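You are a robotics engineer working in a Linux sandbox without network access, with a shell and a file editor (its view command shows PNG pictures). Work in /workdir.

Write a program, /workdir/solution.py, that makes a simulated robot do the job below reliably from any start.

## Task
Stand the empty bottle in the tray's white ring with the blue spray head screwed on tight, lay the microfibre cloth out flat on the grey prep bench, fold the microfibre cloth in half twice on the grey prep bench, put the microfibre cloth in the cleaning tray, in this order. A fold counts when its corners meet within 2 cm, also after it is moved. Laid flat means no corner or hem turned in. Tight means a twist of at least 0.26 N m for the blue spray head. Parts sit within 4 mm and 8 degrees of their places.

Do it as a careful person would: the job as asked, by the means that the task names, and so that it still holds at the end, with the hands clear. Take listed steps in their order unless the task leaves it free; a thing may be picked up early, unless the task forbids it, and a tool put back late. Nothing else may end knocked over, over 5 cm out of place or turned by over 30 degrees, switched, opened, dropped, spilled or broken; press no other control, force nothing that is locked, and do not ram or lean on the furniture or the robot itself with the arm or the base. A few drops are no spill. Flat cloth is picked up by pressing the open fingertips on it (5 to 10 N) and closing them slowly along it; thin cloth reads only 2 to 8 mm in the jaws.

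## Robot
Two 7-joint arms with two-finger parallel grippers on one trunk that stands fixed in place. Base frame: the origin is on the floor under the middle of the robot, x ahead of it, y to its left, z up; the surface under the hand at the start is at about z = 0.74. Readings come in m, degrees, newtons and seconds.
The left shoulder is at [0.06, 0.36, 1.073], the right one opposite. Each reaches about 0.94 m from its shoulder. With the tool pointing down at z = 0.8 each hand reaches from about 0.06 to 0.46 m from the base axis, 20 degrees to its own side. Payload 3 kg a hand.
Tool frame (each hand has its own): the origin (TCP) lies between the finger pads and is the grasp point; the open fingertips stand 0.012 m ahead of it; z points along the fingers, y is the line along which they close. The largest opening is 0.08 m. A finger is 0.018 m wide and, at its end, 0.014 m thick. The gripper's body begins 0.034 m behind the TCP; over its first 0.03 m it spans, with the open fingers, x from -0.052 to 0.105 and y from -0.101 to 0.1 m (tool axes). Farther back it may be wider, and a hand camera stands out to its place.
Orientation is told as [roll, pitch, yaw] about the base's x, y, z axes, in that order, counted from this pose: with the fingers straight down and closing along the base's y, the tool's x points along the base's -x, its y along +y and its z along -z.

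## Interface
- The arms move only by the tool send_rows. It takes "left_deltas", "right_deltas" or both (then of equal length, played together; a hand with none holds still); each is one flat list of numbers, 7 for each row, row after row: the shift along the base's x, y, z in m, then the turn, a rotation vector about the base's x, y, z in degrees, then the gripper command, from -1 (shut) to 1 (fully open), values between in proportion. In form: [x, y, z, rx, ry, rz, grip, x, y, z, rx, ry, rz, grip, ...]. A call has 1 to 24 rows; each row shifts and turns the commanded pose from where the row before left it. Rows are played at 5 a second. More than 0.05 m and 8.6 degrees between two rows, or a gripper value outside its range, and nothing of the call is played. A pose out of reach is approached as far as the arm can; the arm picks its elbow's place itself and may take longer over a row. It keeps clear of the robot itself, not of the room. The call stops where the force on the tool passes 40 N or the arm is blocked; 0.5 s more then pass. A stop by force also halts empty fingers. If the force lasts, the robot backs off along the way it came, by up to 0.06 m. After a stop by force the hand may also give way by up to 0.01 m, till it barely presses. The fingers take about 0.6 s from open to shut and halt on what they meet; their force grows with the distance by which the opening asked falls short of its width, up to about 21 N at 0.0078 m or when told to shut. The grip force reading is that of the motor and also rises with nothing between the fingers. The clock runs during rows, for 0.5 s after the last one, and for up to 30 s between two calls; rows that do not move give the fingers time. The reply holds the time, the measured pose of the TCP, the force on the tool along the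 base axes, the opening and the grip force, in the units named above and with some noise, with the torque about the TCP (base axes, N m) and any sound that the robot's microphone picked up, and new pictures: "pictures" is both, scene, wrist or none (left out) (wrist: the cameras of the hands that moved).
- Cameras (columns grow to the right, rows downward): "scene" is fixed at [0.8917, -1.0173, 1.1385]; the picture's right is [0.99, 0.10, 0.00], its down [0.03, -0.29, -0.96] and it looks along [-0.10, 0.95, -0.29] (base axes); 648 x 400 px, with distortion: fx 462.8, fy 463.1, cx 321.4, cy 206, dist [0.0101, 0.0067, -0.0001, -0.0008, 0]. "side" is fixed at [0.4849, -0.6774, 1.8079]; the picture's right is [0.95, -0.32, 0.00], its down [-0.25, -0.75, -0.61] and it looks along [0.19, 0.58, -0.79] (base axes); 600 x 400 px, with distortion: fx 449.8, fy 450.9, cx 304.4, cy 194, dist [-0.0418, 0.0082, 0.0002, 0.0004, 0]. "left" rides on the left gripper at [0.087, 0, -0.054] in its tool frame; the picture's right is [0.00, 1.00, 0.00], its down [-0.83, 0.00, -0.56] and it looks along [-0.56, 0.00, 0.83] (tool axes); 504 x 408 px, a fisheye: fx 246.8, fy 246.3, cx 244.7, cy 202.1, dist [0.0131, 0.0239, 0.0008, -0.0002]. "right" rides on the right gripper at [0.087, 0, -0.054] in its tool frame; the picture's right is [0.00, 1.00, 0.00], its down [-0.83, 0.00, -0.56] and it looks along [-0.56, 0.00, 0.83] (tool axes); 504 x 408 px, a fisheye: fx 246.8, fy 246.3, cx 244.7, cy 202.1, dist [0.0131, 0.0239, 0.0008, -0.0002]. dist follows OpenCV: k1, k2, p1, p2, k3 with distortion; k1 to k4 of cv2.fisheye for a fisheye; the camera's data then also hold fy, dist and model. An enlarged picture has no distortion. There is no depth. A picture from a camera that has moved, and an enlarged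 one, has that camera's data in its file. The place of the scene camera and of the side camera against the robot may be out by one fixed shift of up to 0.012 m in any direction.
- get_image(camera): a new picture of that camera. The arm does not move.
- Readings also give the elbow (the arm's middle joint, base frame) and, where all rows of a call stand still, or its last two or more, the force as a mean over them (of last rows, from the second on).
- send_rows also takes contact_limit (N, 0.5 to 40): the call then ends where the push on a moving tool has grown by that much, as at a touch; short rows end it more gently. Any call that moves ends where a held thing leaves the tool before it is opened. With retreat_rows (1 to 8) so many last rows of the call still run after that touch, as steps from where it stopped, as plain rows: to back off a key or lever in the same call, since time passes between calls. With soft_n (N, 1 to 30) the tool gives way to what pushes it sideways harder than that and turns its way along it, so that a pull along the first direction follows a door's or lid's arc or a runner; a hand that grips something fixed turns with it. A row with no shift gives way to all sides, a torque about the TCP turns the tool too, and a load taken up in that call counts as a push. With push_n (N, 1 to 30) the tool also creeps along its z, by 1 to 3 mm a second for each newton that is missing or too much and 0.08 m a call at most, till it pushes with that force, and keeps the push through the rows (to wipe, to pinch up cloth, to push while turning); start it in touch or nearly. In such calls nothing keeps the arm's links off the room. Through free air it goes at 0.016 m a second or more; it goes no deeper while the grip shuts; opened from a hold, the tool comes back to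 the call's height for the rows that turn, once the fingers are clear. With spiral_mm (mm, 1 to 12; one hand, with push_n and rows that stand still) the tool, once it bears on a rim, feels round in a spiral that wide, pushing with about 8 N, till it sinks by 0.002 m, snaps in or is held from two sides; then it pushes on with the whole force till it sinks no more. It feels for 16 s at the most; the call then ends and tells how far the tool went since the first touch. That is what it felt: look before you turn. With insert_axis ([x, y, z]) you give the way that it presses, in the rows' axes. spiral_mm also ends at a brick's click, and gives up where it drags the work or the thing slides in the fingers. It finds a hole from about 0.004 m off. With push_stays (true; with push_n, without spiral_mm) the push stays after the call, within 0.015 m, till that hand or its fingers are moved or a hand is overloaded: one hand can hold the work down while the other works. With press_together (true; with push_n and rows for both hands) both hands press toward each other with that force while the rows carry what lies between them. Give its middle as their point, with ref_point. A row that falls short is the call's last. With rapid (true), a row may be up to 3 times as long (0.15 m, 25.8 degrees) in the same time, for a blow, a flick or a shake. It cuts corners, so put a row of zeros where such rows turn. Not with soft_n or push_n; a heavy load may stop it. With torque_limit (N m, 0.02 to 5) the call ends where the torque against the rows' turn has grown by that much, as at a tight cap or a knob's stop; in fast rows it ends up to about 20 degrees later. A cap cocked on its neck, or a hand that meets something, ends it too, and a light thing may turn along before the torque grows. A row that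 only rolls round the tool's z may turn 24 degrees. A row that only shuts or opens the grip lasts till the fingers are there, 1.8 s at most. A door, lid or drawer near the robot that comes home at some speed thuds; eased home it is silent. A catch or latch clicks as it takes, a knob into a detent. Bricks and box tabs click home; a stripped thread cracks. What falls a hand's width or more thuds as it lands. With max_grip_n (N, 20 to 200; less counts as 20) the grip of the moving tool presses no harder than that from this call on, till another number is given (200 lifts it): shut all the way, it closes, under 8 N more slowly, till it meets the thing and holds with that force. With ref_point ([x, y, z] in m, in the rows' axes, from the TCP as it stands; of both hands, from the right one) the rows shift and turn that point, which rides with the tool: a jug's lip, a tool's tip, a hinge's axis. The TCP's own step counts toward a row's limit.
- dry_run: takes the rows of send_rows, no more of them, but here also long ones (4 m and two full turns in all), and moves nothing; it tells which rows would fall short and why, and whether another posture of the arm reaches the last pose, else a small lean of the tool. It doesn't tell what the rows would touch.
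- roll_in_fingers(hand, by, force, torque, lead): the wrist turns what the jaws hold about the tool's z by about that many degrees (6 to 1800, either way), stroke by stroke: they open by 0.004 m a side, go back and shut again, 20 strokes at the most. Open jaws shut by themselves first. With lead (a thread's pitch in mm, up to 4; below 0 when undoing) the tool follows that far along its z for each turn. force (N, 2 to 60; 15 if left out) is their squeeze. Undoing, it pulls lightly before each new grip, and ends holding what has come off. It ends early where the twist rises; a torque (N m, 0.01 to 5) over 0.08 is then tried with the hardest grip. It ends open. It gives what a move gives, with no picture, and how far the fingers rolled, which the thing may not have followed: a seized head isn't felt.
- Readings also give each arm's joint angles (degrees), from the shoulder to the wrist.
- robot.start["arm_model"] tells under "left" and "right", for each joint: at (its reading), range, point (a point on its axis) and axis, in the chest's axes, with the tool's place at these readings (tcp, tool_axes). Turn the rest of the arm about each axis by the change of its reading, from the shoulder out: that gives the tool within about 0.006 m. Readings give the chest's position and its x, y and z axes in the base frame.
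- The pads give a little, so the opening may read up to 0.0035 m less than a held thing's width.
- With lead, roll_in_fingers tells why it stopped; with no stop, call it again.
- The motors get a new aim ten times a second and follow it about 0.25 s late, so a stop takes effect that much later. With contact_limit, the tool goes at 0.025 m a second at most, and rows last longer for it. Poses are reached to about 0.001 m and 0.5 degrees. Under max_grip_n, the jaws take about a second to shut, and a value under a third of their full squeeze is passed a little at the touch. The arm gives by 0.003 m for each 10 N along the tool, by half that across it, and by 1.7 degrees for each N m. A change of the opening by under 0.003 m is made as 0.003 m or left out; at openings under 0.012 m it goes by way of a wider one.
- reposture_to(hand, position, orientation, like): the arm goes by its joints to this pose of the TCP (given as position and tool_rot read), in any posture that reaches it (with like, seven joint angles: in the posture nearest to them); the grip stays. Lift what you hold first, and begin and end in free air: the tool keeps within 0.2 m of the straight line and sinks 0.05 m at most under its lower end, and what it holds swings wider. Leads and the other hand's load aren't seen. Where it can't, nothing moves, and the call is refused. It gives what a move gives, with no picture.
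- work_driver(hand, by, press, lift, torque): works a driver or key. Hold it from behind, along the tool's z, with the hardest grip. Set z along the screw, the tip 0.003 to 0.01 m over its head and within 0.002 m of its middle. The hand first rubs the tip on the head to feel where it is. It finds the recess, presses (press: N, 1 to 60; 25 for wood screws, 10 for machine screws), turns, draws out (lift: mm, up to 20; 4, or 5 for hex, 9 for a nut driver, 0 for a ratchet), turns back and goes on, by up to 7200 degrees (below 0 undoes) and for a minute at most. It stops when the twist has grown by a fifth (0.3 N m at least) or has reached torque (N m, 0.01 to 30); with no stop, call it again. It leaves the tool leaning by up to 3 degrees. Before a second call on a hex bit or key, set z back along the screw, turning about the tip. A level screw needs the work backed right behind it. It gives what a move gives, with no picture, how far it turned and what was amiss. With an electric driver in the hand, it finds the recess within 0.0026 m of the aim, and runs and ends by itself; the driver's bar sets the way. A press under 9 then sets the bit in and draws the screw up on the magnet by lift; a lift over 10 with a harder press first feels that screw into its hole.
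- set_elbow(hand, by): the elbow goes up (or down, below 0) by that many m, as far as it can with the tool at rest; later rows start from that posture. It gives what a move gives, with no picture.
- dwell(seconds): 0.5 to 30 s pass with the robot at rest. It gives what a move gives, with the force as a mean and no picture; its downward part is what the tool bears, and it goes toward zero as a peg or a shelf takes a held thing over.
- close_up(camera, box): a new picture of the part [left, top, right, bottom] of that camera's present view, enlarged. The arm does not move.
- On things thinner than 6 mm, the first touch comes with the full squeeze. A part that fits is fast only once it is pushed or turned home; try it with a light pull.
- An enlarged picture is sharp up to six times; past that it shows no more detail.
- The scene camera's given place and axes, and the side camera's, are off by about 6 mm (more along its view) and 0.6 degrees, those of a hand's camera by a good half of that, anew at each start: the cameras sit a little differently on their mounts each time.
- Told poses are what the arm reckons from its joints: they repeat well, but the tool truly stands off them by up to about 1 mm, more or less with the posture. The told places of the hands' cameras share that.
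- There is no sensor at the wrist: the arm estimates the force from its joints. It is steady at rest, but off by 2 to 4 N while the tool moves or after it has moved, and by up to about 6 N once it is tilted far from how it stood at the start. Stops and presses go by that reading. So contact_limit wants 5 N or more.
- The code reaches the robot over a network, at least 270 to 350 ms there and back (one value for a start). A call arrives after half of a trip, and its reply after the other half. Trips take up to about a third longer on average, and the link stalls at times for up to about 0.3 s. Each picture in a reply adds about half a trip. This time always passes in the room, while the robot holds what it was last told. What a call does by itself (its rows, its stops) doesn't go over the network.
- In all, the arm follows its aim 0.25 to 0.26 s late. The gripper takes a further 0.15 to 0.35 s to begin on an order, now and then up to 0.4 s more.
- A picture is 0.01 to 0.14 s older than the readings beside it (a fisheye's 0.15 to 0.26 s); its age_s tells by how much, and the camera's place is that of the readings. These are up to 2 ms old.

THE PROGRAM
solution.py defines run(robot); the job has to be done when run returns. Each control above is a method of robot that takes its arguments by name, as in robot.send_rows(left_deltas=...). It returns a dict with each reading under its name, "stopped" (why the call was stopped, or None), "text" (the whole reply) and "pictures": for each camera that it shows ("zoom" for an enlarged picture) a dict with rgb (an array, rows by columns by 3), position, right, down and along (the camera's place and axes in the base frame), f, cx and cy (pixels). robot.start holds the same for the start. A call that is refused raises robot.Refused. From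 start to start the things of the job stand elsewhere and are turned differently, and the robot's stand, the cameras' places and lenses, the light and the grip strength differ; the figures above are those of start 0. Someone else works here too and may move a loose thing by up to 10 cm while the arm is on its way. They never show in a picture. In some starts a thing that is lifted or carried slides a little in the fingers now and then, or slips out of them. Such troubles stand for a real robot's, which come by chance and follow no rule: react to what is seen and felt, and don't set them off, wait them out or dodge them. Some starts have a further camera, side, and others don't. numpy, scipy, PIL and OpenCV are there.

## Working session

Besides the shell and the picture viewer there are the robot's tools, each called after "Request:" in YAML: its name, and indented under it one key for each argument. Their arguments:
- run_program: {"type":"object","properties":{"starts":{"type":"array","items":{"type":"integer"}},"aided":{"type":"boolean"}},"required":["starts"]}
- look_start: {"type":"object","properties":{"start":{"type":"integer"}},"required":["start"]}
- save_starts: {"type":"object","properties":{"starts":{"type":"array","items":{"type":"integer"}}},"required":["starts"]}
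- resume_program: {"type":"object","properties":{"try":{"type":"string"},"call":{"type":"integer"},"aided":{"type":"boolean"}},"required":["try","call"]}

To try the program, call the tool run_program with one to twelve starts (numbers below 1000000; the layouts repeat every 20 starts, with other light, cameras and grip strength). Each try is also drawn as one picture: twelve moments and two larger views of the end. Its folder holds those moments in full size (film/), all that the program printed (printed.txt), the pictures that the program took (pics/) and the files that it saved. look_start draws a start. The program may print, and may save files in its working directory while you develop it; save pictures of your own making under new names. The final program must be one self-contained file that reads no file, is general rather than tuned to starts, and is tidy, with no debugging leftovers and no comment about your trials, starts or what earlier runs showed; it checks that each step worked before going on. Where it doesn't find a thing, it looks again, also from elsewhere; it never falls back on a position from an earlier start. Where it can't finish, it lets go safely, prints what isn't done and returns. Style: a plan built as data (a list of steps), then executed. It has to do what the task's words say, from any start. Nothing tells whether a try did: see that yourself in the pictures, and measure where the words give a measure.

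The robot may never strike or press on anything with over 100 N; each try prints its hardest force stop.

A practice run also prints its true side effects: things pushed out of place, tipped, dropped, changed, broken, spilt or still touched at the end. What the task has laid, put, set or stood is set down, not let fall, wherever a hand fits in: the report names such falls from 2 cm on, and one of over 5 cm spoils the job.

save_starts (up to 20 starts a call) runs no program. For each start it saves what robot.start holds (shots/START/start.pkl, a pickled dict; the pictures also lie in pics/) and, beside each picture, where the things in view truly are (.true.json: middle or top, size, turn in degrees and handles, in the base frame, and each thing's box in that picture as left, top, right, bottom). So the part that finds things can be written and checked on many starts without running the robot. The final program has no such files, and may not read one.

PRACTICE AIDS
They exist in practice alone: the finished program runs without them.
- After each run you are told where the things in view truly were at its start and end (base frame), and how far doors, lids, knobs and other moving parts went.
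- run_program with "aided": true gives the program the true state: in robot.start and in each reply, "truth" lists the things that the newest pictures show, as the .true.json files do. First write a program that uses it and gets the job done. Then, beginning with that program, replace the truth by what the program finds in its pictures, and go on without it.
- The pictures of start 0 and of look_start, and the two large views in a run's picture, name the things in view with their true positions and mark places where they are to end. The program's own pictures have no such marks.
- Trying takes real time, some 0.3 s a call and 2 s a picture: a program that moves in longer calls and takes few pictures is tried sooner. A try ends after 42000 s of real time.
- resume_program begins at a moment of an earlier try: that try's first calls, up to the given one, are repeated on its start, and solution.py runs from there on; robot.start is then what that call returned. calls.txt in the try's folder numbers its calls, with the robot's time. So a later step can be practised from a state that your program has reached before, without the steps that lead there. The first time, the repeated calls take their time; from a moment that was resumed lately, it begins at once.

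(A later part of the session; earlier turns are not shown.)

```bash
cd /workdir; cat src/a_geom.py src/b_see.py
```

```text
"""Screws the spray head on the bottle, stands it in the tray's ring, then flattens, folds and stows the cloth.

Lengths are in metres and angles in degrees, in the robot's base frame.
"""
from collections import namedtuple
from contextlib import suppress

import cv2
import numpy as np
from scipy.optimize import least_squares
from scipy.spatial.transform import Rotation

HANDS = ('left', 'right')
SHOULDER = {'left': np.array([0.06, 0.36]), 'right': np.array([0.06, -0.36])}
OWN_SIDE = {'left': np.array([0.0, 1.0]), 'right': np.array([0.0, -1.0])}
CAMERA_ON_TOOL = np.array([0.087, 0.0, -0.054])
UP = np.array([0.0, 0.0, 1.0])
BENCH = 0.74


class Trouble(Exception):
    """A step did not go as it should."""


# ---------------------------------------------------------------- geometry

def turned(vector):
    """The rotation matrix of a rotation vector."""
    return Rotation.from_rotvec(np.asarray(vector, float), degrees=True).as_matrix()


def tool_frame(roll=0.0, pitch=0.0, yaw=0.0):
    """The tool's axes as columns, for angles as the robot tells them."""
    return Rotation.from_euler('xyz', [roll, pitch, yaw], degrees=True).as_matrix() @ np.diag([-1.0, 1.0, -1.0])


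def pointing_down(yaw):
    return tool_frame(yaw=yaw)


def frame_from(z_axis, x_axis):
    z_axis = unit(z_axis)
    x_axis = unit(x_axis - z_axis * (z_axis @ x_axis))
    return np.stack([x_axis, np.cross(z_axis, x_axis), z_axis], 1)


def unit(vector):
    vector = np.asarray(vector, float)
    return vector / np.linalg.norm(vector)


def distance(a, b):
    return float(np.linalg.norm(np.asarray(a) - b))


def bearing(vector):
    return float(np.degrees(np.arctan2(vector[1], vector[0])))


def heading(angle):
    return np.array([np.cos(np.radians(angle)), np.sin(np.radians(angle))])


def leftward(vector):
    return np.array([-vector[1], vector[0]])


def at(xy, z):
    return np.array([xy[0], xy[1], z])


def nearest_turn(angle, near, period=360.0):
    """The angle, shifted by whole periods to lie nearest to another."""
    return near + (angle - near + period / 2) % period - period / 2


def circle(radius, z, count=48):
    angles = np.linspace(0, 2 * np.pi, count, endpoint=False)
    return np.stack([radius * np.cos(angles), radius * np.sin(angles), np.full(count, z)], 1)


# ---------------------------------------------------------------- cameras

class Picture:
    """A picture with the place of its camera; the rows of `axes` are its right, down and along."""

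    def __init__(self, camera, data):
        self.camera = camera
        self.rgb = without_cast(data['rgb'])
        self.told_position = self.position = np.array(data['position'], float)
        self.told_axes = self.axes = np.array([data['right'], data['down'], data['along']], float)
        self.focal = np.array([data['f'], data.get('fy', data['f'])])
        self.centre = np.array([data['cx'], data['cy']])
        self.fisheye = data.get('model') == 'fisheye'
        self.dist = np.zeros(5) if data.get('dist') is None else np.array(data['dist'], float)

    def remount(self, error):
        """Allows for a camera that sits off its told place by a shift and a turn in its own axes."""
        self.position = self.told_position + error[:3] @ self.told_axes
        self.axes = turned(error[3:]).T @ self.told_axes
        return self

    def counted_from(self, place, frame):
        """Expresses the camera's place and axes in another frame."""
        self.position, self.axes = (self.position - place) @ frame, self.axes @ frame
        return self

    def _stretch(self, squared):
        """By how much the lens scales a radius (for a fisheye, an angle) whose square is given."""
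        k = self.dist
        if self.fisheye:
            return 1 + squared * (k[0] + squared * (k[1] + squared * (k[2] + squared * k[3])))
        return 1 + squared * (k[0] + squared * (k[1] + squared * k[4]))

    def pixels(self, points):
        local = (np.asarray(points, float) - self.position) @ self.axes.T
        radius = np.linalg.norm(local[..., :2], axis=-1, keepdims=True) + 1e-12
        depth = local[..., 2:]
        spread = np.arctan2(radius, depth) if self.fisheye else radius / np.maximum(depth, 1e-3)
        return local[..., :2] / radius * spread * self._stretch(spread ** 2) * self.focal + self.centre

    def rays(self, pixels):
        flat = (np.asarray(pixels, float) - self.centre) / self.focal
        radius = np.linalg.norm(flat, axis=-1, keepdims=True) + 1e-12
        spread = radius
        for _ in range(12):
            spread = radius / self._stretch(spread ** 2)
        angle = spread if self.fisheye else np.arctan(spread)
        return np.concatenate([flat / radius * np.sin(angle), np.cos(angle)], -1) @ self.axes

    def on_level(self, pixels, z):
        """Where the rays through these pixels come down to the height z."""
        rays = self.rays(pixels)
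        return self.position[:2] + rays[..., :2] * (z - self.position[2]) / np.minimum(rays[..., 2:], -1e-3)

    def shows(self, points):
        pixels = self.pixels(points)
        return np.all((pixels > 2) & (pixels < np.array(self.rgb.shape[1::-1]) - 3), axis=-1)

    def colours(self, pixels):
        pixels = pixels.astype(np.float32)
        return cv2.remap(self.rgb, pixels[..., 0], pixels[..., 1], cv2.INTER_LINEAR)

    def pixel_size(self, point):
        return distance(point, self.position) / self.focal[0]

    def box_round(self, pixels):
        low, high = pixels.min(0), pixels.max(0)
        half = 0.6 * (high - low).max() + 6
        size = np.array(self.rgb.shape[1::-1])
        return [int(v) for v in (*np.maximum((low + high) / 2 - half, 0), *np.minimum((low + high) / 2 + half, size))]


class Chart:
    """A picture redrawn as seen from above at one height: rows run along x, columns along y."""

    def __init__(self, picture, low, high, z, cell):
        self.low, self.cell = np.array(low, float), cell
        x, y = np.meshgrid(np.arange(low[0], high[0], cell), np.arange(low[1], high[1], cell), indexing='ij')
        points = np.stack([x, y, np.full_like(x, z)], -1)
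        pixels = picture.pixels(points)
        self.rgb = picture.colours(pixels)
        self.seen = picture.shows(points)
        if picture.fisheye:
            self.seen &= clear_of_hand(picture, pixels)

    def places(self, pixels):
        return self.low + np.asarray(pixels, float)[..., ::-1] * self.cell


def clear_of_hand(picture, pixels):
    """Whether these pixels of a hand's fisheye lie inside its image circle and off the open fingers and palm."""
    across, down = np.moveaxis((pixels - picture.centre) / picture.focal, -1, 0)
    return (np.hypot(across, down) < 1.1) & (down < np.where(np.abs(across) < 0.33, 0.55, 0.23))


def without_cast(rgb):
    """The picture, smoothed a little and balanced so that its greyish parts are neutral."""
    rgb = cv2.GaussianBlur(rgb.astype(np.float32), (0, 0), 0.8)
    low, high = rgb.min(-1), rgb.max(-1)
    greyish = rgb[(low > 0.6 * high) & (low > 40) & (high < 245)]
    if len(greyish) < 100:
        return rgb
    return rgb / np.median(greyish / greyish.mean(1, keepdims=True), axis=0)


def yellowness(rgb):
    return (rgb[..., 1] - rgb[..., 2]) / (rgb[..., 1] + rgb[..., 2] + 10)


def yellow(rgb):
    return yellowness(rgb) > 0.3


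def deep_yellow(rgb):
    return yellowness(rgb) > 0.72


def pale_yellow(rgb):
    """The label's colour, which is less deep than the cloth's, away from the cloth's blurred edges."""
    cloth = cv2.morphologyEx(deep_yellow(rgb).astype(np.uint8), cv2.MORPH_OPEN, np.ones((5, 5)))
    return yellow(rgb) & (cv2.dilate(cloth, np.ones((11, 11))) == 0)


def lightness(rgb):
    return np.log(rgb.mean(-1) + 10)


def blue(rgb):
    return (rgb[..., 2] - rgb[..., 0]) / (rgb[..., 2] + rgb[..., 0] + 20) > 0.14


def blobs(mask, least_area, least_width=3):
    """The outlines of a mask's patches, largest first."""
    brush = cv2.getStructuringElement(cv2.MORPH_ELLIPSE, (least_width | 1,) * 2)
    mask = cv2.morphologyEx(mask.astype(np.uint8), cv2.MORPH_OPEN, brush)
    outlines, _ = cv2.findContours(mask, cv2.RETR_EXTERNAL, cv2.CHAIN_APPROX_NONE)
    outlines = sorted(outlines, key=cv2.contourArea, reverse=True)
    return [o[:, 0].astype(np.float32) for o in outlines if cv2.contourArea(o) >= least_area]


# ---------------------------------------------------------------- the things and how they look

STAND_TOP, STAND_RADIUS = 0.892, 0.012
TRAY_HALF, TRAY_RIM = np.array([0.15, 0.11]), 0.766
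RING_TOP, RING_RADIUS, RING_WALL = 0.764, 0.0262, 0.0036
# The bottle's own origin is under its foot; these are heights over it.
LABEL_LOW, LABEL_HIGH, LABEL_RADIUS = 0.0595, 0.0937, 0.023
# The head's own origin is the point of its axis by which it is gripped, and its x points along the nozzle.
HEAD_IN_STAND, HEAD_ON_NECK, HEAD_SCREWED = 0.920, 0.937, 0.932
TUBE_LENGTH, NOZZLE_X, NOZZLE_RADIUS = 0.165, 0.033, 0.0085
HEAD_SIDE = np.array([[-26.0, 6.5, -3.2], [-25.3, 8.4, -3.3], [-19.6, 7.0, 7.8], [-15.8, 8.9, 10.1],
                      [-10.3, 8.8, 12.3], [24.1, 8.8, 12.7], [25.8, 6.1, 12.7], [25.4, 8.1, 4.1]]) / 1000
HEAD_HULL = np.concatenate([HEAD_SIDE, HEAD_SIDE * [1, -1, 1], circle(0.014, -0.0397), circle(0.014, -0.0197)])
CLOTH_LENGTH, CLOTH_WIDTH = 0.333, 0.254
DIRECTIONS = circle(1.0, 0.0, 36)[:, :2]

# What one picture shows of a thing: the pixels of its outline or rim.
Sighting = namedtuple('Sighting', 'picture pixels')
Tray = namedtuple('Tray', 'middle along score')
# A corner of an outline, with its angle close to the point and farther from it.
Tip = namedtuple('Tip', 'place outward angle wide_angle')


class Mount:
    """What is known of how a hand's camera sits off its told place."""

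    def __init__(self):
        self.error = np.zeros(6)
        self.spread = np.diag([0.0022, 0.0022, 0.006, 0.25, 0.25, 0.25])


def pose_frame(pose):
    """A pose is a place, a lean about x and y, and a yaw."""
    return turned([pose[3], pose[4], 0]) @ turned([0, 0, pose[5]])


def fit_pose(sightings, misfit, guess, spread, mount=None):
    """The pose that explains the sightings best, and the typical misfit left. A mount is refined along with it."""
    guess, spread = np.asarray(guess, float), np.asarray(spread, float)

    def misfits(x):
        if mount:
            for sighting in sightings:
                sighting.picture.remount(mount.error + mount.spread @ x[6:])
        return np.concatenate([misfit(sighting, guess + spread * x[:6]) for sighting in sightings])

    def residuals(x, tolerance):
        scaled = misfits(x) / tolerance
        return np.concatenate([np.sign(scaled) * np.sqrt(np.log1p(scaled ** 2)), x])

    x = np.zeros(12 if mount else 6)
    for tolerance in (0.003, 0.0005):
        result = least_squares(residuals, x, args=(tolerance,), max_nfev=30)
        x = result.x
    left_over = float(np.percentile(np.abs(misfits(x)), 80))
    if mount and left_over < 0.0006:
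        doubt = np.linalg.inv(result.jac.T @ result.jac)[6:, 6:] + 0.01 * np.eye(6)
        mount.error, mount.spread = mount.error + mount.spread @ x[6:], mount.spread @ np.linalg.cholesky(doubt)
    return guess + spread * x[:6], left_over


def outline_misfit(sighting, points, directions=DIRECTIONS):
    """By how much the picture of these points stands out beyond the outline seen, in each direction."""
    picture = sighting.picture
    gaps = (picture.pixels(points) @ directions.T).max(0) - (sighting.pixels @ directions.T).max(0) - 0.5
    return gaps * picture.pixel_size(points.mean(0))


def head_misfit(sighting, pose):
    """The parts of the collar that lie behind the white nozzle and trigger are left out."""
    frame = pose_frame(pose)
    sights = (sighting.picture.position - pose[:3]) @ frame - HEAD_HULL
    crossing = HEAD_HULL + sights * (NOZZLE_X - HEAD_HULL[:, :1]) / np.maximum(sights[:, :1], 1e-6)
    hidden = (HEAD_HULL[:, 2] < -0.01) & (np.abs(crossing[:, 1]) < NOZZLE_RADIUS) & (crossing[:, 2] < 0.014)
    return outline_misfit(sighting, HEAD_HULL[~hidden] @ frame.T + pose[:3])


def label_misfit(sighting, pose):
    """Only the label's lower edge and sides count: its upper edge runs out into the clear wall."""
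    picture, frame = sighting.picture, pose_frame(pose)
    eye = (picture.position - pose[:3]) @ frame
    half = np.arccos(min(LABEL_RADIUS / np.linalg.norm(eye[:2]), 0.9))
    angles = np.arctan2(eye[1], eye[0]) + np.linspace(-half, half, 31)
    arc = LABEL_RADIUS * np.stack([np.cos(angles), np.sin(angles), 0 * angles], 1)
    points = np.concatenate([arc + LABEL_LOW * UP, arc + LABEL_HIGH * UP]) @ frame.T + pose[:3]
    down = bearing(picture.pixels(points[15]) - picture.pixels(points[46]))
    return outline_misfit(sighting, points, np.stack([heading(down + turn) for turn in range(-85, 86, 10)]))


def ring_misfit(sighting, pose):
    return np.linalg.norm(sighting.picture.on_level(sighting.pixels, pose[2]) - pose[:2], axis=1) - RING_RADIUS


def fit_head(sightings, guess, height_doubt, lean_doubt, mount=None):
    """The pose of the standing head near this guess, whichever way it is turned."""
    fits = [fit_pose([sighting], head_misfit, [*guess[:5], yaw], [0.02, 0.02, max(height_doubt, 0.004), 0, 0, 60])
            for sighting in sightings for yaw in (0, 90, 180, 270)]
    yaw = min(fits, key=lambda fit: fit[1])[0][5]
    middle = np.mean([pose[:2] for pose, _ in fits if abs(nearest_turn(pose[5] - yaw, 0)) < 15], axis=0)
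    return fit_pose(sightings, head_misfit, [*middle, *guess[2:5], yaw], [0.02, 0.02, height_doubt, lean_doubt, lean_doubt, 20], mount)


def head_front(picture):
    """The pixels of the head's upper front corners, from the step to the white nozzle, where glare may hide the blue."""
    line = np.arange(0.014, 0.038, 0.0001)[:, None] * [1, 0, 0] + HEAD_SIDE[6] * UP
    band = line + np.linspace(-0.003, 0.003, 7)[:, None, None] * [0, 1, 0]
    red = cv2.GaussianBlur(picture.colours(picture.pixels(band))[..., 0].mean(0, keepdims=True), (11, 1), 0)[0]
    return picture.pixels([line[np.gradient(red).argmax()] + HEAD_SIDE[6] * [0, side, 0] for side in (1, -1)])


def patches(picture, colour, z, smallest, largest):
    """The patches of a colour whose breadth at the height z is within these bounds, as (place, outline)."""
    found = []
    for outline in blobs(colour(picture.rgb), 12):
        place = at(picture.on_level(outline.mean(0), z), z)
        breadth = np.sqrt(cv2.contourArea(outline)) * picture.pixel_size(place)
        if smallest < breadth < largest:
            found.append((place, outline))
    return found


def heads_in(picture, z):
    return patches(picture, blue, z - 0.005, 0.018, 0.055)


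def labels_in(picture, z=BENCH + (LABEL_LOW + LABEL_HIGH) / 2, colour=pale_yellow):
    """As `patches`, with each place moved from the label's face to the bottle's axis."""
    return [(place + 0.017 * at(unit((place - picture.position)[:2]), 0), outline)
            for place, outline in patches(picture, colour, z, 0.016, 0.05)]


def agreed_place(pictures, find):
    """The place over the bench at which most pictures, two at least, show the thing."""
    found = [[place for place, _ in find(picture)] for picture in pictures]

    def votes(place):
        return sum(any(np.linalg.norm(np.cross(unit(other - picture.position), place - picture.position)) < 0.025
                       for other in others) for picture, others in zip(pictures, found))

    ranked = [(votes(place), -distance(place, picture.position), tuple(place))
              for picture, places in zip(pictures, found) if picture.fisheye
              for place in places if 0.25 < place[0] < 1.0 and -0.5 < place[1] < 0.8]
    return np.array(max(ranked)[2]) if ranked and max(ranked)[0] >= 2 else None


def bench_edge_in(picture):
    """The x of the bench's near edge: the last long step from a darker grey to a lighter one."""
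    chart = Chart(picture, [0.1, picture.position[1] - 0.35], [0.5, picture.position[1] + 0.2], BENCH, 0.002)
    light = lightness(chart.rgb)
    steps = np.median(np.where(chart.seen[4:] & chart.seen[:-4], light[4:] - light[:-4], 0), axis=1)
    rows = np.flatnonzero(steps > 0.14)
    return chart.places([0, rows[-1]])[0] if len(rows) else None


def tray_in(picture):
    """The tray, as the best match of its dark rim against the lighter bench."""
    chart = Chart(picture, [0.1, 0.0], [0.95, 0.9], TRAY_RIM, 0.003)
    light = lightness(chart.rgb)
    light[~chart.seen] = np.median(light[chart.seen])
    offsets = np.stack(np.mgrid[-70:71, -70:71], -1) * chart.cell
    over_bench = (chart.seen & (np.arange(len(light))[:, None] * chart.cell + chart.low[0] > 0.3)).astype(np.uint8)
    matches = []
    for yaw in range(-90, 90, 3):
        along = heading(yaw)
        outside = (np.abs(offsets @ np.stack([along, leftward(along)], 1)) - TRAY_HALF).max(-1)
        bench, rim = (outside > 0.002) & (outside < 0.012), (outside < -0.002) & (outside > -0.012)
        _, score, _, pixel = cv2.minMaxLoc(cv2.filter2D(light, -1, bench / bench.sum() - rim / rim.sum()), over_bench)
        matches.append((score, pixel, yaw))
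    score, pixel, yaw = max(matches)
    return Tray(chart.places(pixel), heading(yaw), score) if score > 0.7 else None


def ring_in(picture, near, within):
    """The middle of a light ring on a dark ground."""
    chart = Chart(picture, near - within, near + within, RING_TOP, 0.001)
    light = np.where(chart.seen, lightness(chart.rgb), 0).astype(np.float32)
    ridge = cv2.dilate(light, np.ones((3, 3)))

    def moved(image, offset):
        return np.roll(image, tuple(-np.round(offset / chart.cell).astype(int)), (0, 1))

    score = np.mean([np.clip(moved(ridge, way * RING_RADIUS)
                             - np.maximum(moved(light, way * 0.017), moved(light, way * 0.035)), -1, 1)
                     for way in DIRECTIONS[::2]], axis=0)
    _, best, _, pixel = cv2.minMaxLoc(cv2.GaussianBlur(score, (0, 0), 1.0))
    return chart.places(pixel) if best > 0.3 else None


def ring_rim(picture, middle):
    """Pixels along the middle of the ring's top face, found between its two edges."""
    radii = np.arange(RING_RADIUS - 0.006, RING_RADIUS + 0.006, 0.0001)
    pixels = picture.pixels(at(middle, RING_TOP) + circle(1.0, 0.0, 36)[:, None] * radii[None, :, None])
    slope = np.gradient(cv2.GaussianBlur(picture.colours(pixels).mean(-1), (9, 1), 0), axis=1)
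    wall = round(RING_WALL / 0.0001)
    return pixels[np.arange(36), (slope[:, :-wall] - slope[:, wall:]).argmax(1) + wall // 2]


class Cloth:
    """The cloth's outline on the bench, with a point to about each millimetre."""

    def __init__(self, outline, whole):
        self.outline, self.whole = outline, whole
        self.spread = cv2.contourArea(outline.astype(np.float32)) / (CLOTH_LENGTH * CLOTH_WIDTH)
        box = cv2.boxPoints(cv2.minAreaRect((1000 * outline).astype(np.float32))) / 1000
        self.middle = box.mean(0)
        box = box[np.argsort([bearing(corner - self.middle) for corner in box])]
        first = int(np.argmin([(box[i] + box[i - 1])[0] for i in range(4)]))
        # The corners of the enclosing rectangle: near left, near right, far left, far right.
        self.box = box[[first - 1, first, first - 2, first - 3]]
        self.depth, self.breadth = distance(self.box[0], self.box[2]), distance(self.box[0], self.box[1])
        self.away, self.across = unit(self.box[2] - self.box[0]), unit(self.box[0] - self.box[1])
        self.corners = np.array([self.farthest(unit(sign_x * self.away + sign_y * self.across))
                                 for sign_x, sign_y in ((-1, 1), (-1, -1), (1, 1), (1, -1))])
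        self.tips = self._tips()

    def farthest(self, way):
        reach = self.outline @ way
        return self.outline[reach > reach.max() - 0.0007].mean(0)

    def reach(self, near, outward):
        """By how much the outline stands out beyond this place, which is close to an edge."""
        out, along = ((self.outline - near) @ np.stack([outward, leftward(outward)], 1)).T
        edge = out[(np.abs(out) < 0.035) & (np.abs(along) < 0.01)]
        if not len(edge):
            raise Trouble('the cloth is not where it was')
        return np.percentile(edge, 60)

    def corner_of(self, hold):
        """Where the edge of a hold, taken at the hold itself, meets the next edge."""
        along = -unit(hold.offset)
        return (hold.tip + hold.outward * self.reach(hold.tip + hold.offset, hold.outward)
                + along * self.reach(hold.tip - 0.018 * hold.outward, along))

    def tip_near(self, place, within):
        tip = min(self.tips, key=lambda tip: distance(tip.place, place), default=None)
        return tip if tip and distance(tip.place, place) < within else None

    def _bends(self, arm):
        """At each point of the outline, the middle line and the angle of the chords to the points this far along it."""
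        before, after = (np.roll(self.outline, shift, 0) - self.outline for shift in (arm, -arm))
        before, after = (way / (np.linalg.norm(way, axis=1, keepdims=True) + 1e-9) for way in (before, after))
        return before + after, np.degrees(np.arccos(np.clip((before * after).sum(1), -1, 1)))

    def _tips(self):
        (inwards, angles), (_, wide_angles) = self._bends(22), self._bends(40)
        tips, outline = [], self.outline.astype(np.float32)
        for i in np.argsort(angles)[:np.count_nonzero(angles < 150)]:
            place, inward = self.outline[i], unit(inwards[i])
            if (all(distance(place, tip.place) > 0.02 for tip in tips)
                    and cv2.pointPolygonTest(outline, tuple(place + 0.005 * inward), False) > 0):
                tips.append(Tip(place, -inward, angles[i], wide_angles[i]))
        return tips


def cloth_in(picture, near, within, z=BENCH + 0.003):
    """The largest deep yellow patch round this place."""
    chart = Chart(picture, near - within, near + within, z, 0.001)
    deep = deep_yellow(chart.rgb) & chart.seen
    hidden = cv2.dilate((~chart.seen).astype(np.uint8), np.ones((5, 5)), borderType=cv2.BORDER_CONSTANT, borderValue=1)
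    for outline in blobs(yellow(chart.rgb) & chart.seen, 1500):
        inside = cv2.fillPoly(np.zeros(deep.shape, np.uint8), [outline.astype(np.int32)], 1) > 0
        if deep[inside].mean() > 0.3:
            return Cloth(chart.places(outline), whole=not hidden[inside].any())
    return None
```

```bash
cd /workdir; cat src/c_body.py src/f_plan.py
```

```text
# ---------------------------------------------------------------- the robot

# A waypoint of one hand; what is None stays as it is. `step` is the longest shift of a row on the way to it.
To = namedtuple('To', 'place frame opening rows step ramp', defaults=(None, None, None, 1, None, False))
# An upright obstacle.
Post = namedtuple('Post', 'place radius top')
OPEN, SHUT = 0.08, 0.0
WRIST_BEHIND_TOOL, TIPS_AHEAD = 0.21, 0.012
CRUISE = 1.0
OUT_OF_REACH = 'a pose is out of reach'
# Points on the underside of a hand in its own axes: fingers, palm, the box on its back, camera and flange.
HAND_BULK = np.array([(0, y, z) for y, z in ((0, 0.012), (0.025, 0.012), (0.05, 0.005), (0.065, -0.02))]
                     + [(x, y, -0.036) for x in (-0.018, 0.018) for y in (0.02, 0.04, 0.06, 0.08, 0.1)]
                     + [(x, 0.015, -0.048) for x in (-0.052, -0.035, 0.04, 0.06, 0.08, 0.1, 0.112)]
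                     + [(x, y, -0.11) for x, y in ((-0.05, 0.0), (-0.035, 0.035), (0.035, 0.035))])
HAND_BULK = np.concatenate([HAND_BULK, HAND_BULK * [1, -1, 1]])
# The hand and the wrist behind it as balls: middles in the hand's axes, and radii.
HAND_BALLS = np.array([(*point, 0.008) for point in HAND_BULK] + [(0, 0, -z, 0.075) for z in (0.19, 0.25, 0.31)])


def wait(rows):
    return To(rows=rows)


def grip_command(opening):
    return float(np.clip(2 * opening / OPEN - 1, -1, 1))


class Body:
    """Moves the hands through waypoints, takes pictures and keeps the newest readings."""

    def __init__(self, robot):
        self.robot = robot
        self.readings = dict(robot.start)
        self.cameras = list(robot.start['pictures'])
        self.mounts = {hand: Mount() for hand in HANDS}
        self.openings = {hand: self.width(hand) for hand in HANDS}
        self.aims = {}
        self.posts = {}

    def place(self, hand):
        return np.array(self.readings[hand + '_position'])

    def frame(self, hand):
        return tool_frame(*self.readings[hand + '_tool_rot'])

    def tips(self, hand):
        return self.place(hand) + TIPS_AHEAD * self.frame(hand)[:, 2]

    def yaw(self, hand):
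        return yaw_of(hand, *self.aim(hand))

    def width(self, hand):
        return self.readings[hand + '_width']

    def aim(self, hand):
        return self.aims.get(hand) or (self.place(hand), self.frame(hand))

    def is_at(self, hand, goal):
        place, frame = self.aim(hand)
        return (distance(place, goal.place) < 0.001 and np.allclose(frame, goal.frame, atol=0.01)
                and goal.opening in (None, self.openings[hand]))

    def clearance(self, place, frame):
        """The gap between a hand in this pose and the nearest post."""
        points = HAND_BULK @ frame.T + place
        return min((np.hypot(np.maximum(np.linalg.norm(points[:, :2] - post.place, axis=1) - post.radius, 0),
                             np.maximum(points[:, 2] - post.top, 0)).min() for post in self.posts.values()),
                   default=1.0)

    def track(self, hand, rows):
        """The poses that a hand goes through in these rows, from the present one on."""
        poses = [self.aim(hand)]
        for row in np.repeat(np.reshape(rows, (-1, 7)), 3, axis=0) / 3:
            poses.append((poses[-1][0] + row[:3], turned(row[3:6]) @ poses[-1][1]))
        return poses

    def passes_posts(self, hand, rows):
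        gaps = [self.clearance(*pose) for pose in self.track(hand, rows)]
        return min(gaps) >= min(0.008, gaps[0] - 0.001)

    def keeps_apart(self, rows):
        """Whether two hands that work side by side stay clear of each other."""
        still = np.zeros_like(next(iter(rows.values())))
        pairs = zip(*(self.track(hand, rows.get(hand, still)) for hand in HANDS))
        gaps = [room_between(*pair) if max(frame[2, 2] for _, frame in pair) < -0.7 else 1.0 for pair in pairs]
        return min(gaps) >= min(0.02, gaps[0] - 0.002)

    def raise_elbow(self, hand):
        """Brings an elbow that has swung aside, where it may be in the other arm's way, back over its arm."""
        wrist = self.place(hand) - WRIST_BEHIND_TOOL * self.frame(hand)[:, 2]
        aside = (self.readings[hand + '_elbow'][:2] - SHOULDER[hand]) @ leftward(unit(wrist[:2] - SHOULDER[hand]))
        if abs(aside) > 0.1:
            with suppress(self.robot.Refused):
                self.readings.update(self.robot.set_elbow(hand=hand, by=0.25))

    def travel(self, **goals):
        """Brings hands through free air to their goals, or near them where an arm gets no farther."""
        def go(hands):
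            routes = {hand: self._route(hand, goals[hand]) for hand in hands if not self.is_at(hand, goals[hand])}
            return routes and self.move(step=0.05, turn=15, may_stop=True, **routes)

        stop = go(goals)
        for _ in range(3):
            if stop != OUT_OF_REACH:
                break
            for hand in sorted(goals, key=lambda hand: -abs(goals[hand].place[1])):
                self.raise_elbow(hand)
                if stop := go([hand]):
                    offset = goals[hand].place[:2] - SHOULDER[hand]
                    goals[hand] = goals[hand]._replace(place=goals[hand].place + at(unit(offset), 0) * 0.02 * np.sign(0.5 - np.linalg.norm(offset)))
                    break
        if stop:
            raise Trouble(stop)

    def _route(self, hand, goal):
        """Up, across and down, over the posts if need be."""
        here, frame = self.aim(hand)
        for floor in (0.0, CRUISE):
            level = max(here[2], goal.place[2], floor)
            route = [To(within_reach(hand, at(here, level), frame) if level > here[2] + 0.05 else at(here, level)),
                     goal._replace(place=within_reach(hand, at(goal.place, level), goal.frame) if level > goal.place[2] + 0.05
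                                   else at(goal.place, level)), To(goal.place), wait(1)]
            if self.passes_posts(hand, self._rows({hand: route}, 0.05, 15)[0][hand]):
                break
        return route

    def picture(self, camera, box=None):
        if box is None:
            reply = self.robot.get_image(camera=camera)
        else:
            reply = self.robot.close_up(camera=camera, box=box)
        self.readings.update(reply)
        picture = Picture(camera, reply['pictures'][camera if box is None else 'zoom'])
        return picture.remount(self.mounts[camera].error) if camera in self.mounts else picture

    def move(self, step=0.045, turn=12.0, may_stop=False, left=None, right=None, **options):
        """Plays both hands' waypoints in time with each other. Returns why the robot stopped early, if it did."""
        paths = {hand: [path] if isinstance(path, To) else path
                 for hand, path in zip(HANDS, (left, right)) if path}
        rows, ends = self._rows(paths, step, turn)
        if not all(self.passes_posts(hand, rows[hand]) for hand in rows):
            raise Trouble('a hand would strike the stand or the bottle')
        if not self.keeps_apart(rows):
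            if may_stop:
                return OUT_OF_REACH
            raise Trouble('the hands would meet')
        if 'push_n' not in options and any(np.linalg.norm(row[:3]) > 0.0499 or np.linalg.norm(row[3:6]) > 8.55
                                           for hand in rows for row in rows[hand]):
            options['rapid'] = True
        for first in range(0, max(map(len, rows.values())), 24):
            part = {hand: rows[hand][first:first + 24] for hand in rows}
            deltas = {hand + '_deltas': np.ravel(part[hand]).tolist() for hand in part}
            reply = self.robot.send_rows(**deltas, **options)
            self.readings.update(reply)
            self.openings.update({hand: (part[hand][-1][6] + 1) * OPEN / 2 for hand in part})
            stop = reply['stopped'] or (OUT_OF_REACH if 'out of reach' in reply['text'] else None)
            if stop:
                self.aims.clear()
                if may_stop:
                    return stop
                raise Trouble(stop)
        for hand in paths:
            self.aims[hand] = None if 'push_n' in options else ends[hand]
        return None

    def _rows(self, paths, step, turn):
        state = {hand: (*self.aim(hand), grip_command(self.openings[hand])) for hand in paths}
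        rows = {hand: [] for hand in paths}
        for index in range(max(map(len, paths.values()))):
            legs, count = {}, 1
            for hand, path in paths.items():
                goal = path[index] if index < len(path) else To()
                place, frame, grip = state[hand]
                state[hand] = (place if goal.place is None else np.asarray(goal.place, float),
                               frame if goal.frame is None else goal.frame,
                               grip if goal.opening is None else grip_command(goal.opening))
                shift = state[hand][0] - place
                swing = swing_between(hand, (place, frame), state[hand][:2])
                count = max(count, goal.rows, int(np.ceil(np.linalg.norm(shift) / (goal.step or step) - 1e-6)),
                            int(np.ceil(np.linalg.norm(swing) / turn - 1e-6)))
                legs[hand] = (np.concatenate([shift, swing]), grip if goal.ramp else state[hand][2], state[hand][2])
            for hand, (change, grip_before, grip_after) in legs.items():
                grips = np.linspace(grip_before, grip_after, count + 1)[1:]
                rows[hand] += [[*(change / count), grip] for grip in grips]
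        return rows, {hand: state[hand][:2] for hand in paths}


def room_between(*poses):
    """The gap between two hands in these poses."""
    first, second = (HAND_BALLS[:, :3] @ frame.T + place for place, frame in poses)
    return (np.linalg.norm(first[:, None] - second, axis=-1) - HAND_BALLS[:, 3] - HAND_BALLS[:, 3:]).min()


def middle_yaw(hand, place):
    """The yaw at which the wrist can turn about 135 degrees either way."""
    return bearing(place[:2] - SHOULDER[hand]) + (45 if hand == 'right' else -45)


def yaw_of(hand, place, frame):
    """A hand's turn about the vertical, counted round the middle of its wrist's range."""
    return nearest_turn(bearing(-frame[:2, 0]), middle_yaw(hand, place))


def swing_between(hand, start, end):
    """The rotation vector from one pose to another, by the way round that the wrist can go."""
    swing = Rotation.from_matrix(end[1] @ start[1].T).as_rotvec(degrees=True)
    both_down = max(start[1][2, 2], end[1][2, 2]) < -0.5
    if both_down and abs(swing[2]) > 60 and swing[2] * (yaw_of(hand, *end) - yaw_of(hand, *start)) < 0:
        swing -= 360 * unit(swing)
    return swing


def yaw_closing_along(hand, place, axis):
    """The handier of the two yaws at which the fingers close along this axis."""
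    return nearest_turn(bearing(axis) + 90, middle_yaw(hand, place) + (-23 if hand == 'right' else 23), 180)


def beyond_reach(hand, wrist):
    """By how much a place of the wrist lies too far from its shoulder (below 0: too near), and in which direction."""
    offset = wrist[:2] - SHOULDER[hand]
    radius, longest = np.linalg.norm(offset), np.sqrt(0.69 ** 2 - (wrist[2] - 1.073) ** 2) + 0.085
    return max(radius - longest, 0) - max(0.34 - radius, 0), offset / radius


def leaning(hand, place, yaw, **details):
    """A waypoint with the tool pointing down, or leaning as much as it must to get there."""
    excess, way = beyond_reach(hand, place + WRIST_BEHIND_TOOL * UP)
    lean = np.degrees(np.arcsin(np.clip(excess / 0.17, -0.55, 0.55)))
    return To(place, turned(at(-leftward(way), 0) * lean) @ pointing_down(yaw), **details)


def tilted(goal, toward, angle):
    """The waypoint with the wrist swung about the fingertips in a level direction."""
    frame = turned(at(leftward(toward), 0) * angle) @ goal.frame
    return goal._replace(place=goal.place + TIPS_AHEAD * (goal.frame - frame)[:, 2], frame=frame)


def within_reach(hand, place, frame):
    excess, way = beyond_reach(hand, place - WRIST_BEHIND_TOOL * frame[:, 2])
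    return place - at(way, 0) * excess


def overlooking(hand, spot, height, yaw):
    """A waypoint that puts the hand's camera over this spot, or as near to that as the arm reaches."""
    frame = tool_frame(0, 17, yaw)
    return To(within_reach(hand, at(spot, BENCH + height) - frame @ CAMERA_ON_TOOL, frame), frame, OPEN)


# ---------------------------------------------------------------- the plan

def withdraw(job):
    travel_alone(job)


def set_down(job, hand):
    """Lowers what a hand holds from above until it rests: the head into its stand, anything else where it is."""
    body, place = job.body, job.body.place(hand)
    if job.carried[hand] == 'spray head' and hand == 'right' and place[2] > HEAD_ON_NECK + 0.025:
        body.move(right=[To(at(place, TUBE_CLEAR)), To(at(job.stand, TUBE_CLEAR)), wait(1)], step=0.03)
    lower_to_touch(job, hand, at(body.place(hand), HEAD_IN_STAND - 0.005), 7)


def lower_cloth(job):
    """Lets hanging cloth down over the middle of the bench."""
    body = job.body
    middle = np.mean([body.place(hand) for hand in job.carried], axis=0)
    if middle[2] > 0.88:
        x, y = laying_place(job)
        ways = np.array([[x + 0.16, y - 0.04, middle[2]], [x + 0.1, y - 0.04, 0.78]]) - middle
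    else:
        ways = [min(0.78 - middle[2], 0) * UP]
    body.move(**{hand: [leaning(hand, body.place(hand) + way, body.yaw(hand)) for way in ways] for hand in job.carried})


def let_go(job):
    """Sets down what the hands hold, opens them and takes them up out of the way."""
    body = job.body
    with suppress(Trouble, body.robot.Refused):
        held = [hand for hand in job.carried if body.width(hand) > 0.001 and body.frame(hand)[2, 2] < -0.5]
        if held and job.carried[held[0]] == 'cloth':
            lower_cloth(job)
        elif held:
            set_down(job, held[0])
    job.carried.clear()
    upright = [hand for hand in HANDS if body.frame(hand)[2, 2] < -0.5]
    apart = at(unit((body.place('left') - body.place('right'))[:2]), 0) * 0.06 * (room_between(*map(body.aim, HANDS)) < 0.08)
    for hand in upright:
        with suppress(Trouble, body.robot.Refused):
            body.move(**{hand: To(opening=max(0.05, body.width(hand)), rows=5)})
    for hand, way in zip(upright, (apart, -apart) if len(upright) == 2 else [0]):
        with suppress(Trouble, body.robot.Refused):
            body.move(step=0.03, **{hand: [To(body.place(hand) + 0.05 * UP), To(body.place(hand) + 0.05 * UP + way)]})
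    for hand in upright:
        with suppress(Trouble, body.robot.Refused):
            body.move(step=0.03, **{hand: To(at(body.place(hand), max(CRUISE, body.place(hand)[2])))})
    if 'left' not in upright:
        with suppress(Trouble, body.robot.Refused):
            release_bottle(job)


# After trouble in a step the hands let go, and the work goes on from the step named in `again_from`.
Step = namedtuple('Step', 'what do again_from tries')
PLAN = [
    Step('find the tray and its ring', find_tray, find_tray, 4),
    Step('find the bottle and the spray head', find_parts, find_parts, 4),
    Step('hold the bottle', hold_bottle, find_parts, 4),
    Step('set the spray head on the bottle', set_head_on_neck, find_parts, 4),
    Step('screw the spray head tight', screw_head_tight, find_parts, 3),
    Step('stand the bottle in the ring', stand_in_ring, stand_in_ring, 4),
    Step('lay the cloth out flat', lay_flat, lay_flat, 6),
    Step('fold the cloth in half', fold_once, lay_flat, 3),
    Step('fold the cloth in half again', fold_again, lay_flat, 3),
    Step('put the cloth in the tray', stow_cloth, lay_flat, 2),
    Step('take the hands clear', withdraw, withdraw, 2),
]


def run(robot):
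    job = Job(robot)
    failures = [0] * len(PLAN)
    index = 0
    while index < len(PLAN):
        step = PLAN[index]
        try:
            step.do(job)
            index += 1
        except (Trouble, robot.Refused) as trouble:
            print(f'Could not {step.what}: {trouble}')
            failures[index] += 1
            let_go(job)
            if failures[index] == step.tries:
                print('Not done: ' + '; '.join(step.what for step in PLAN[index:]))
                return
            index = [other.do for other in PLAN].index(step.again_from)
    print('Done.')
```

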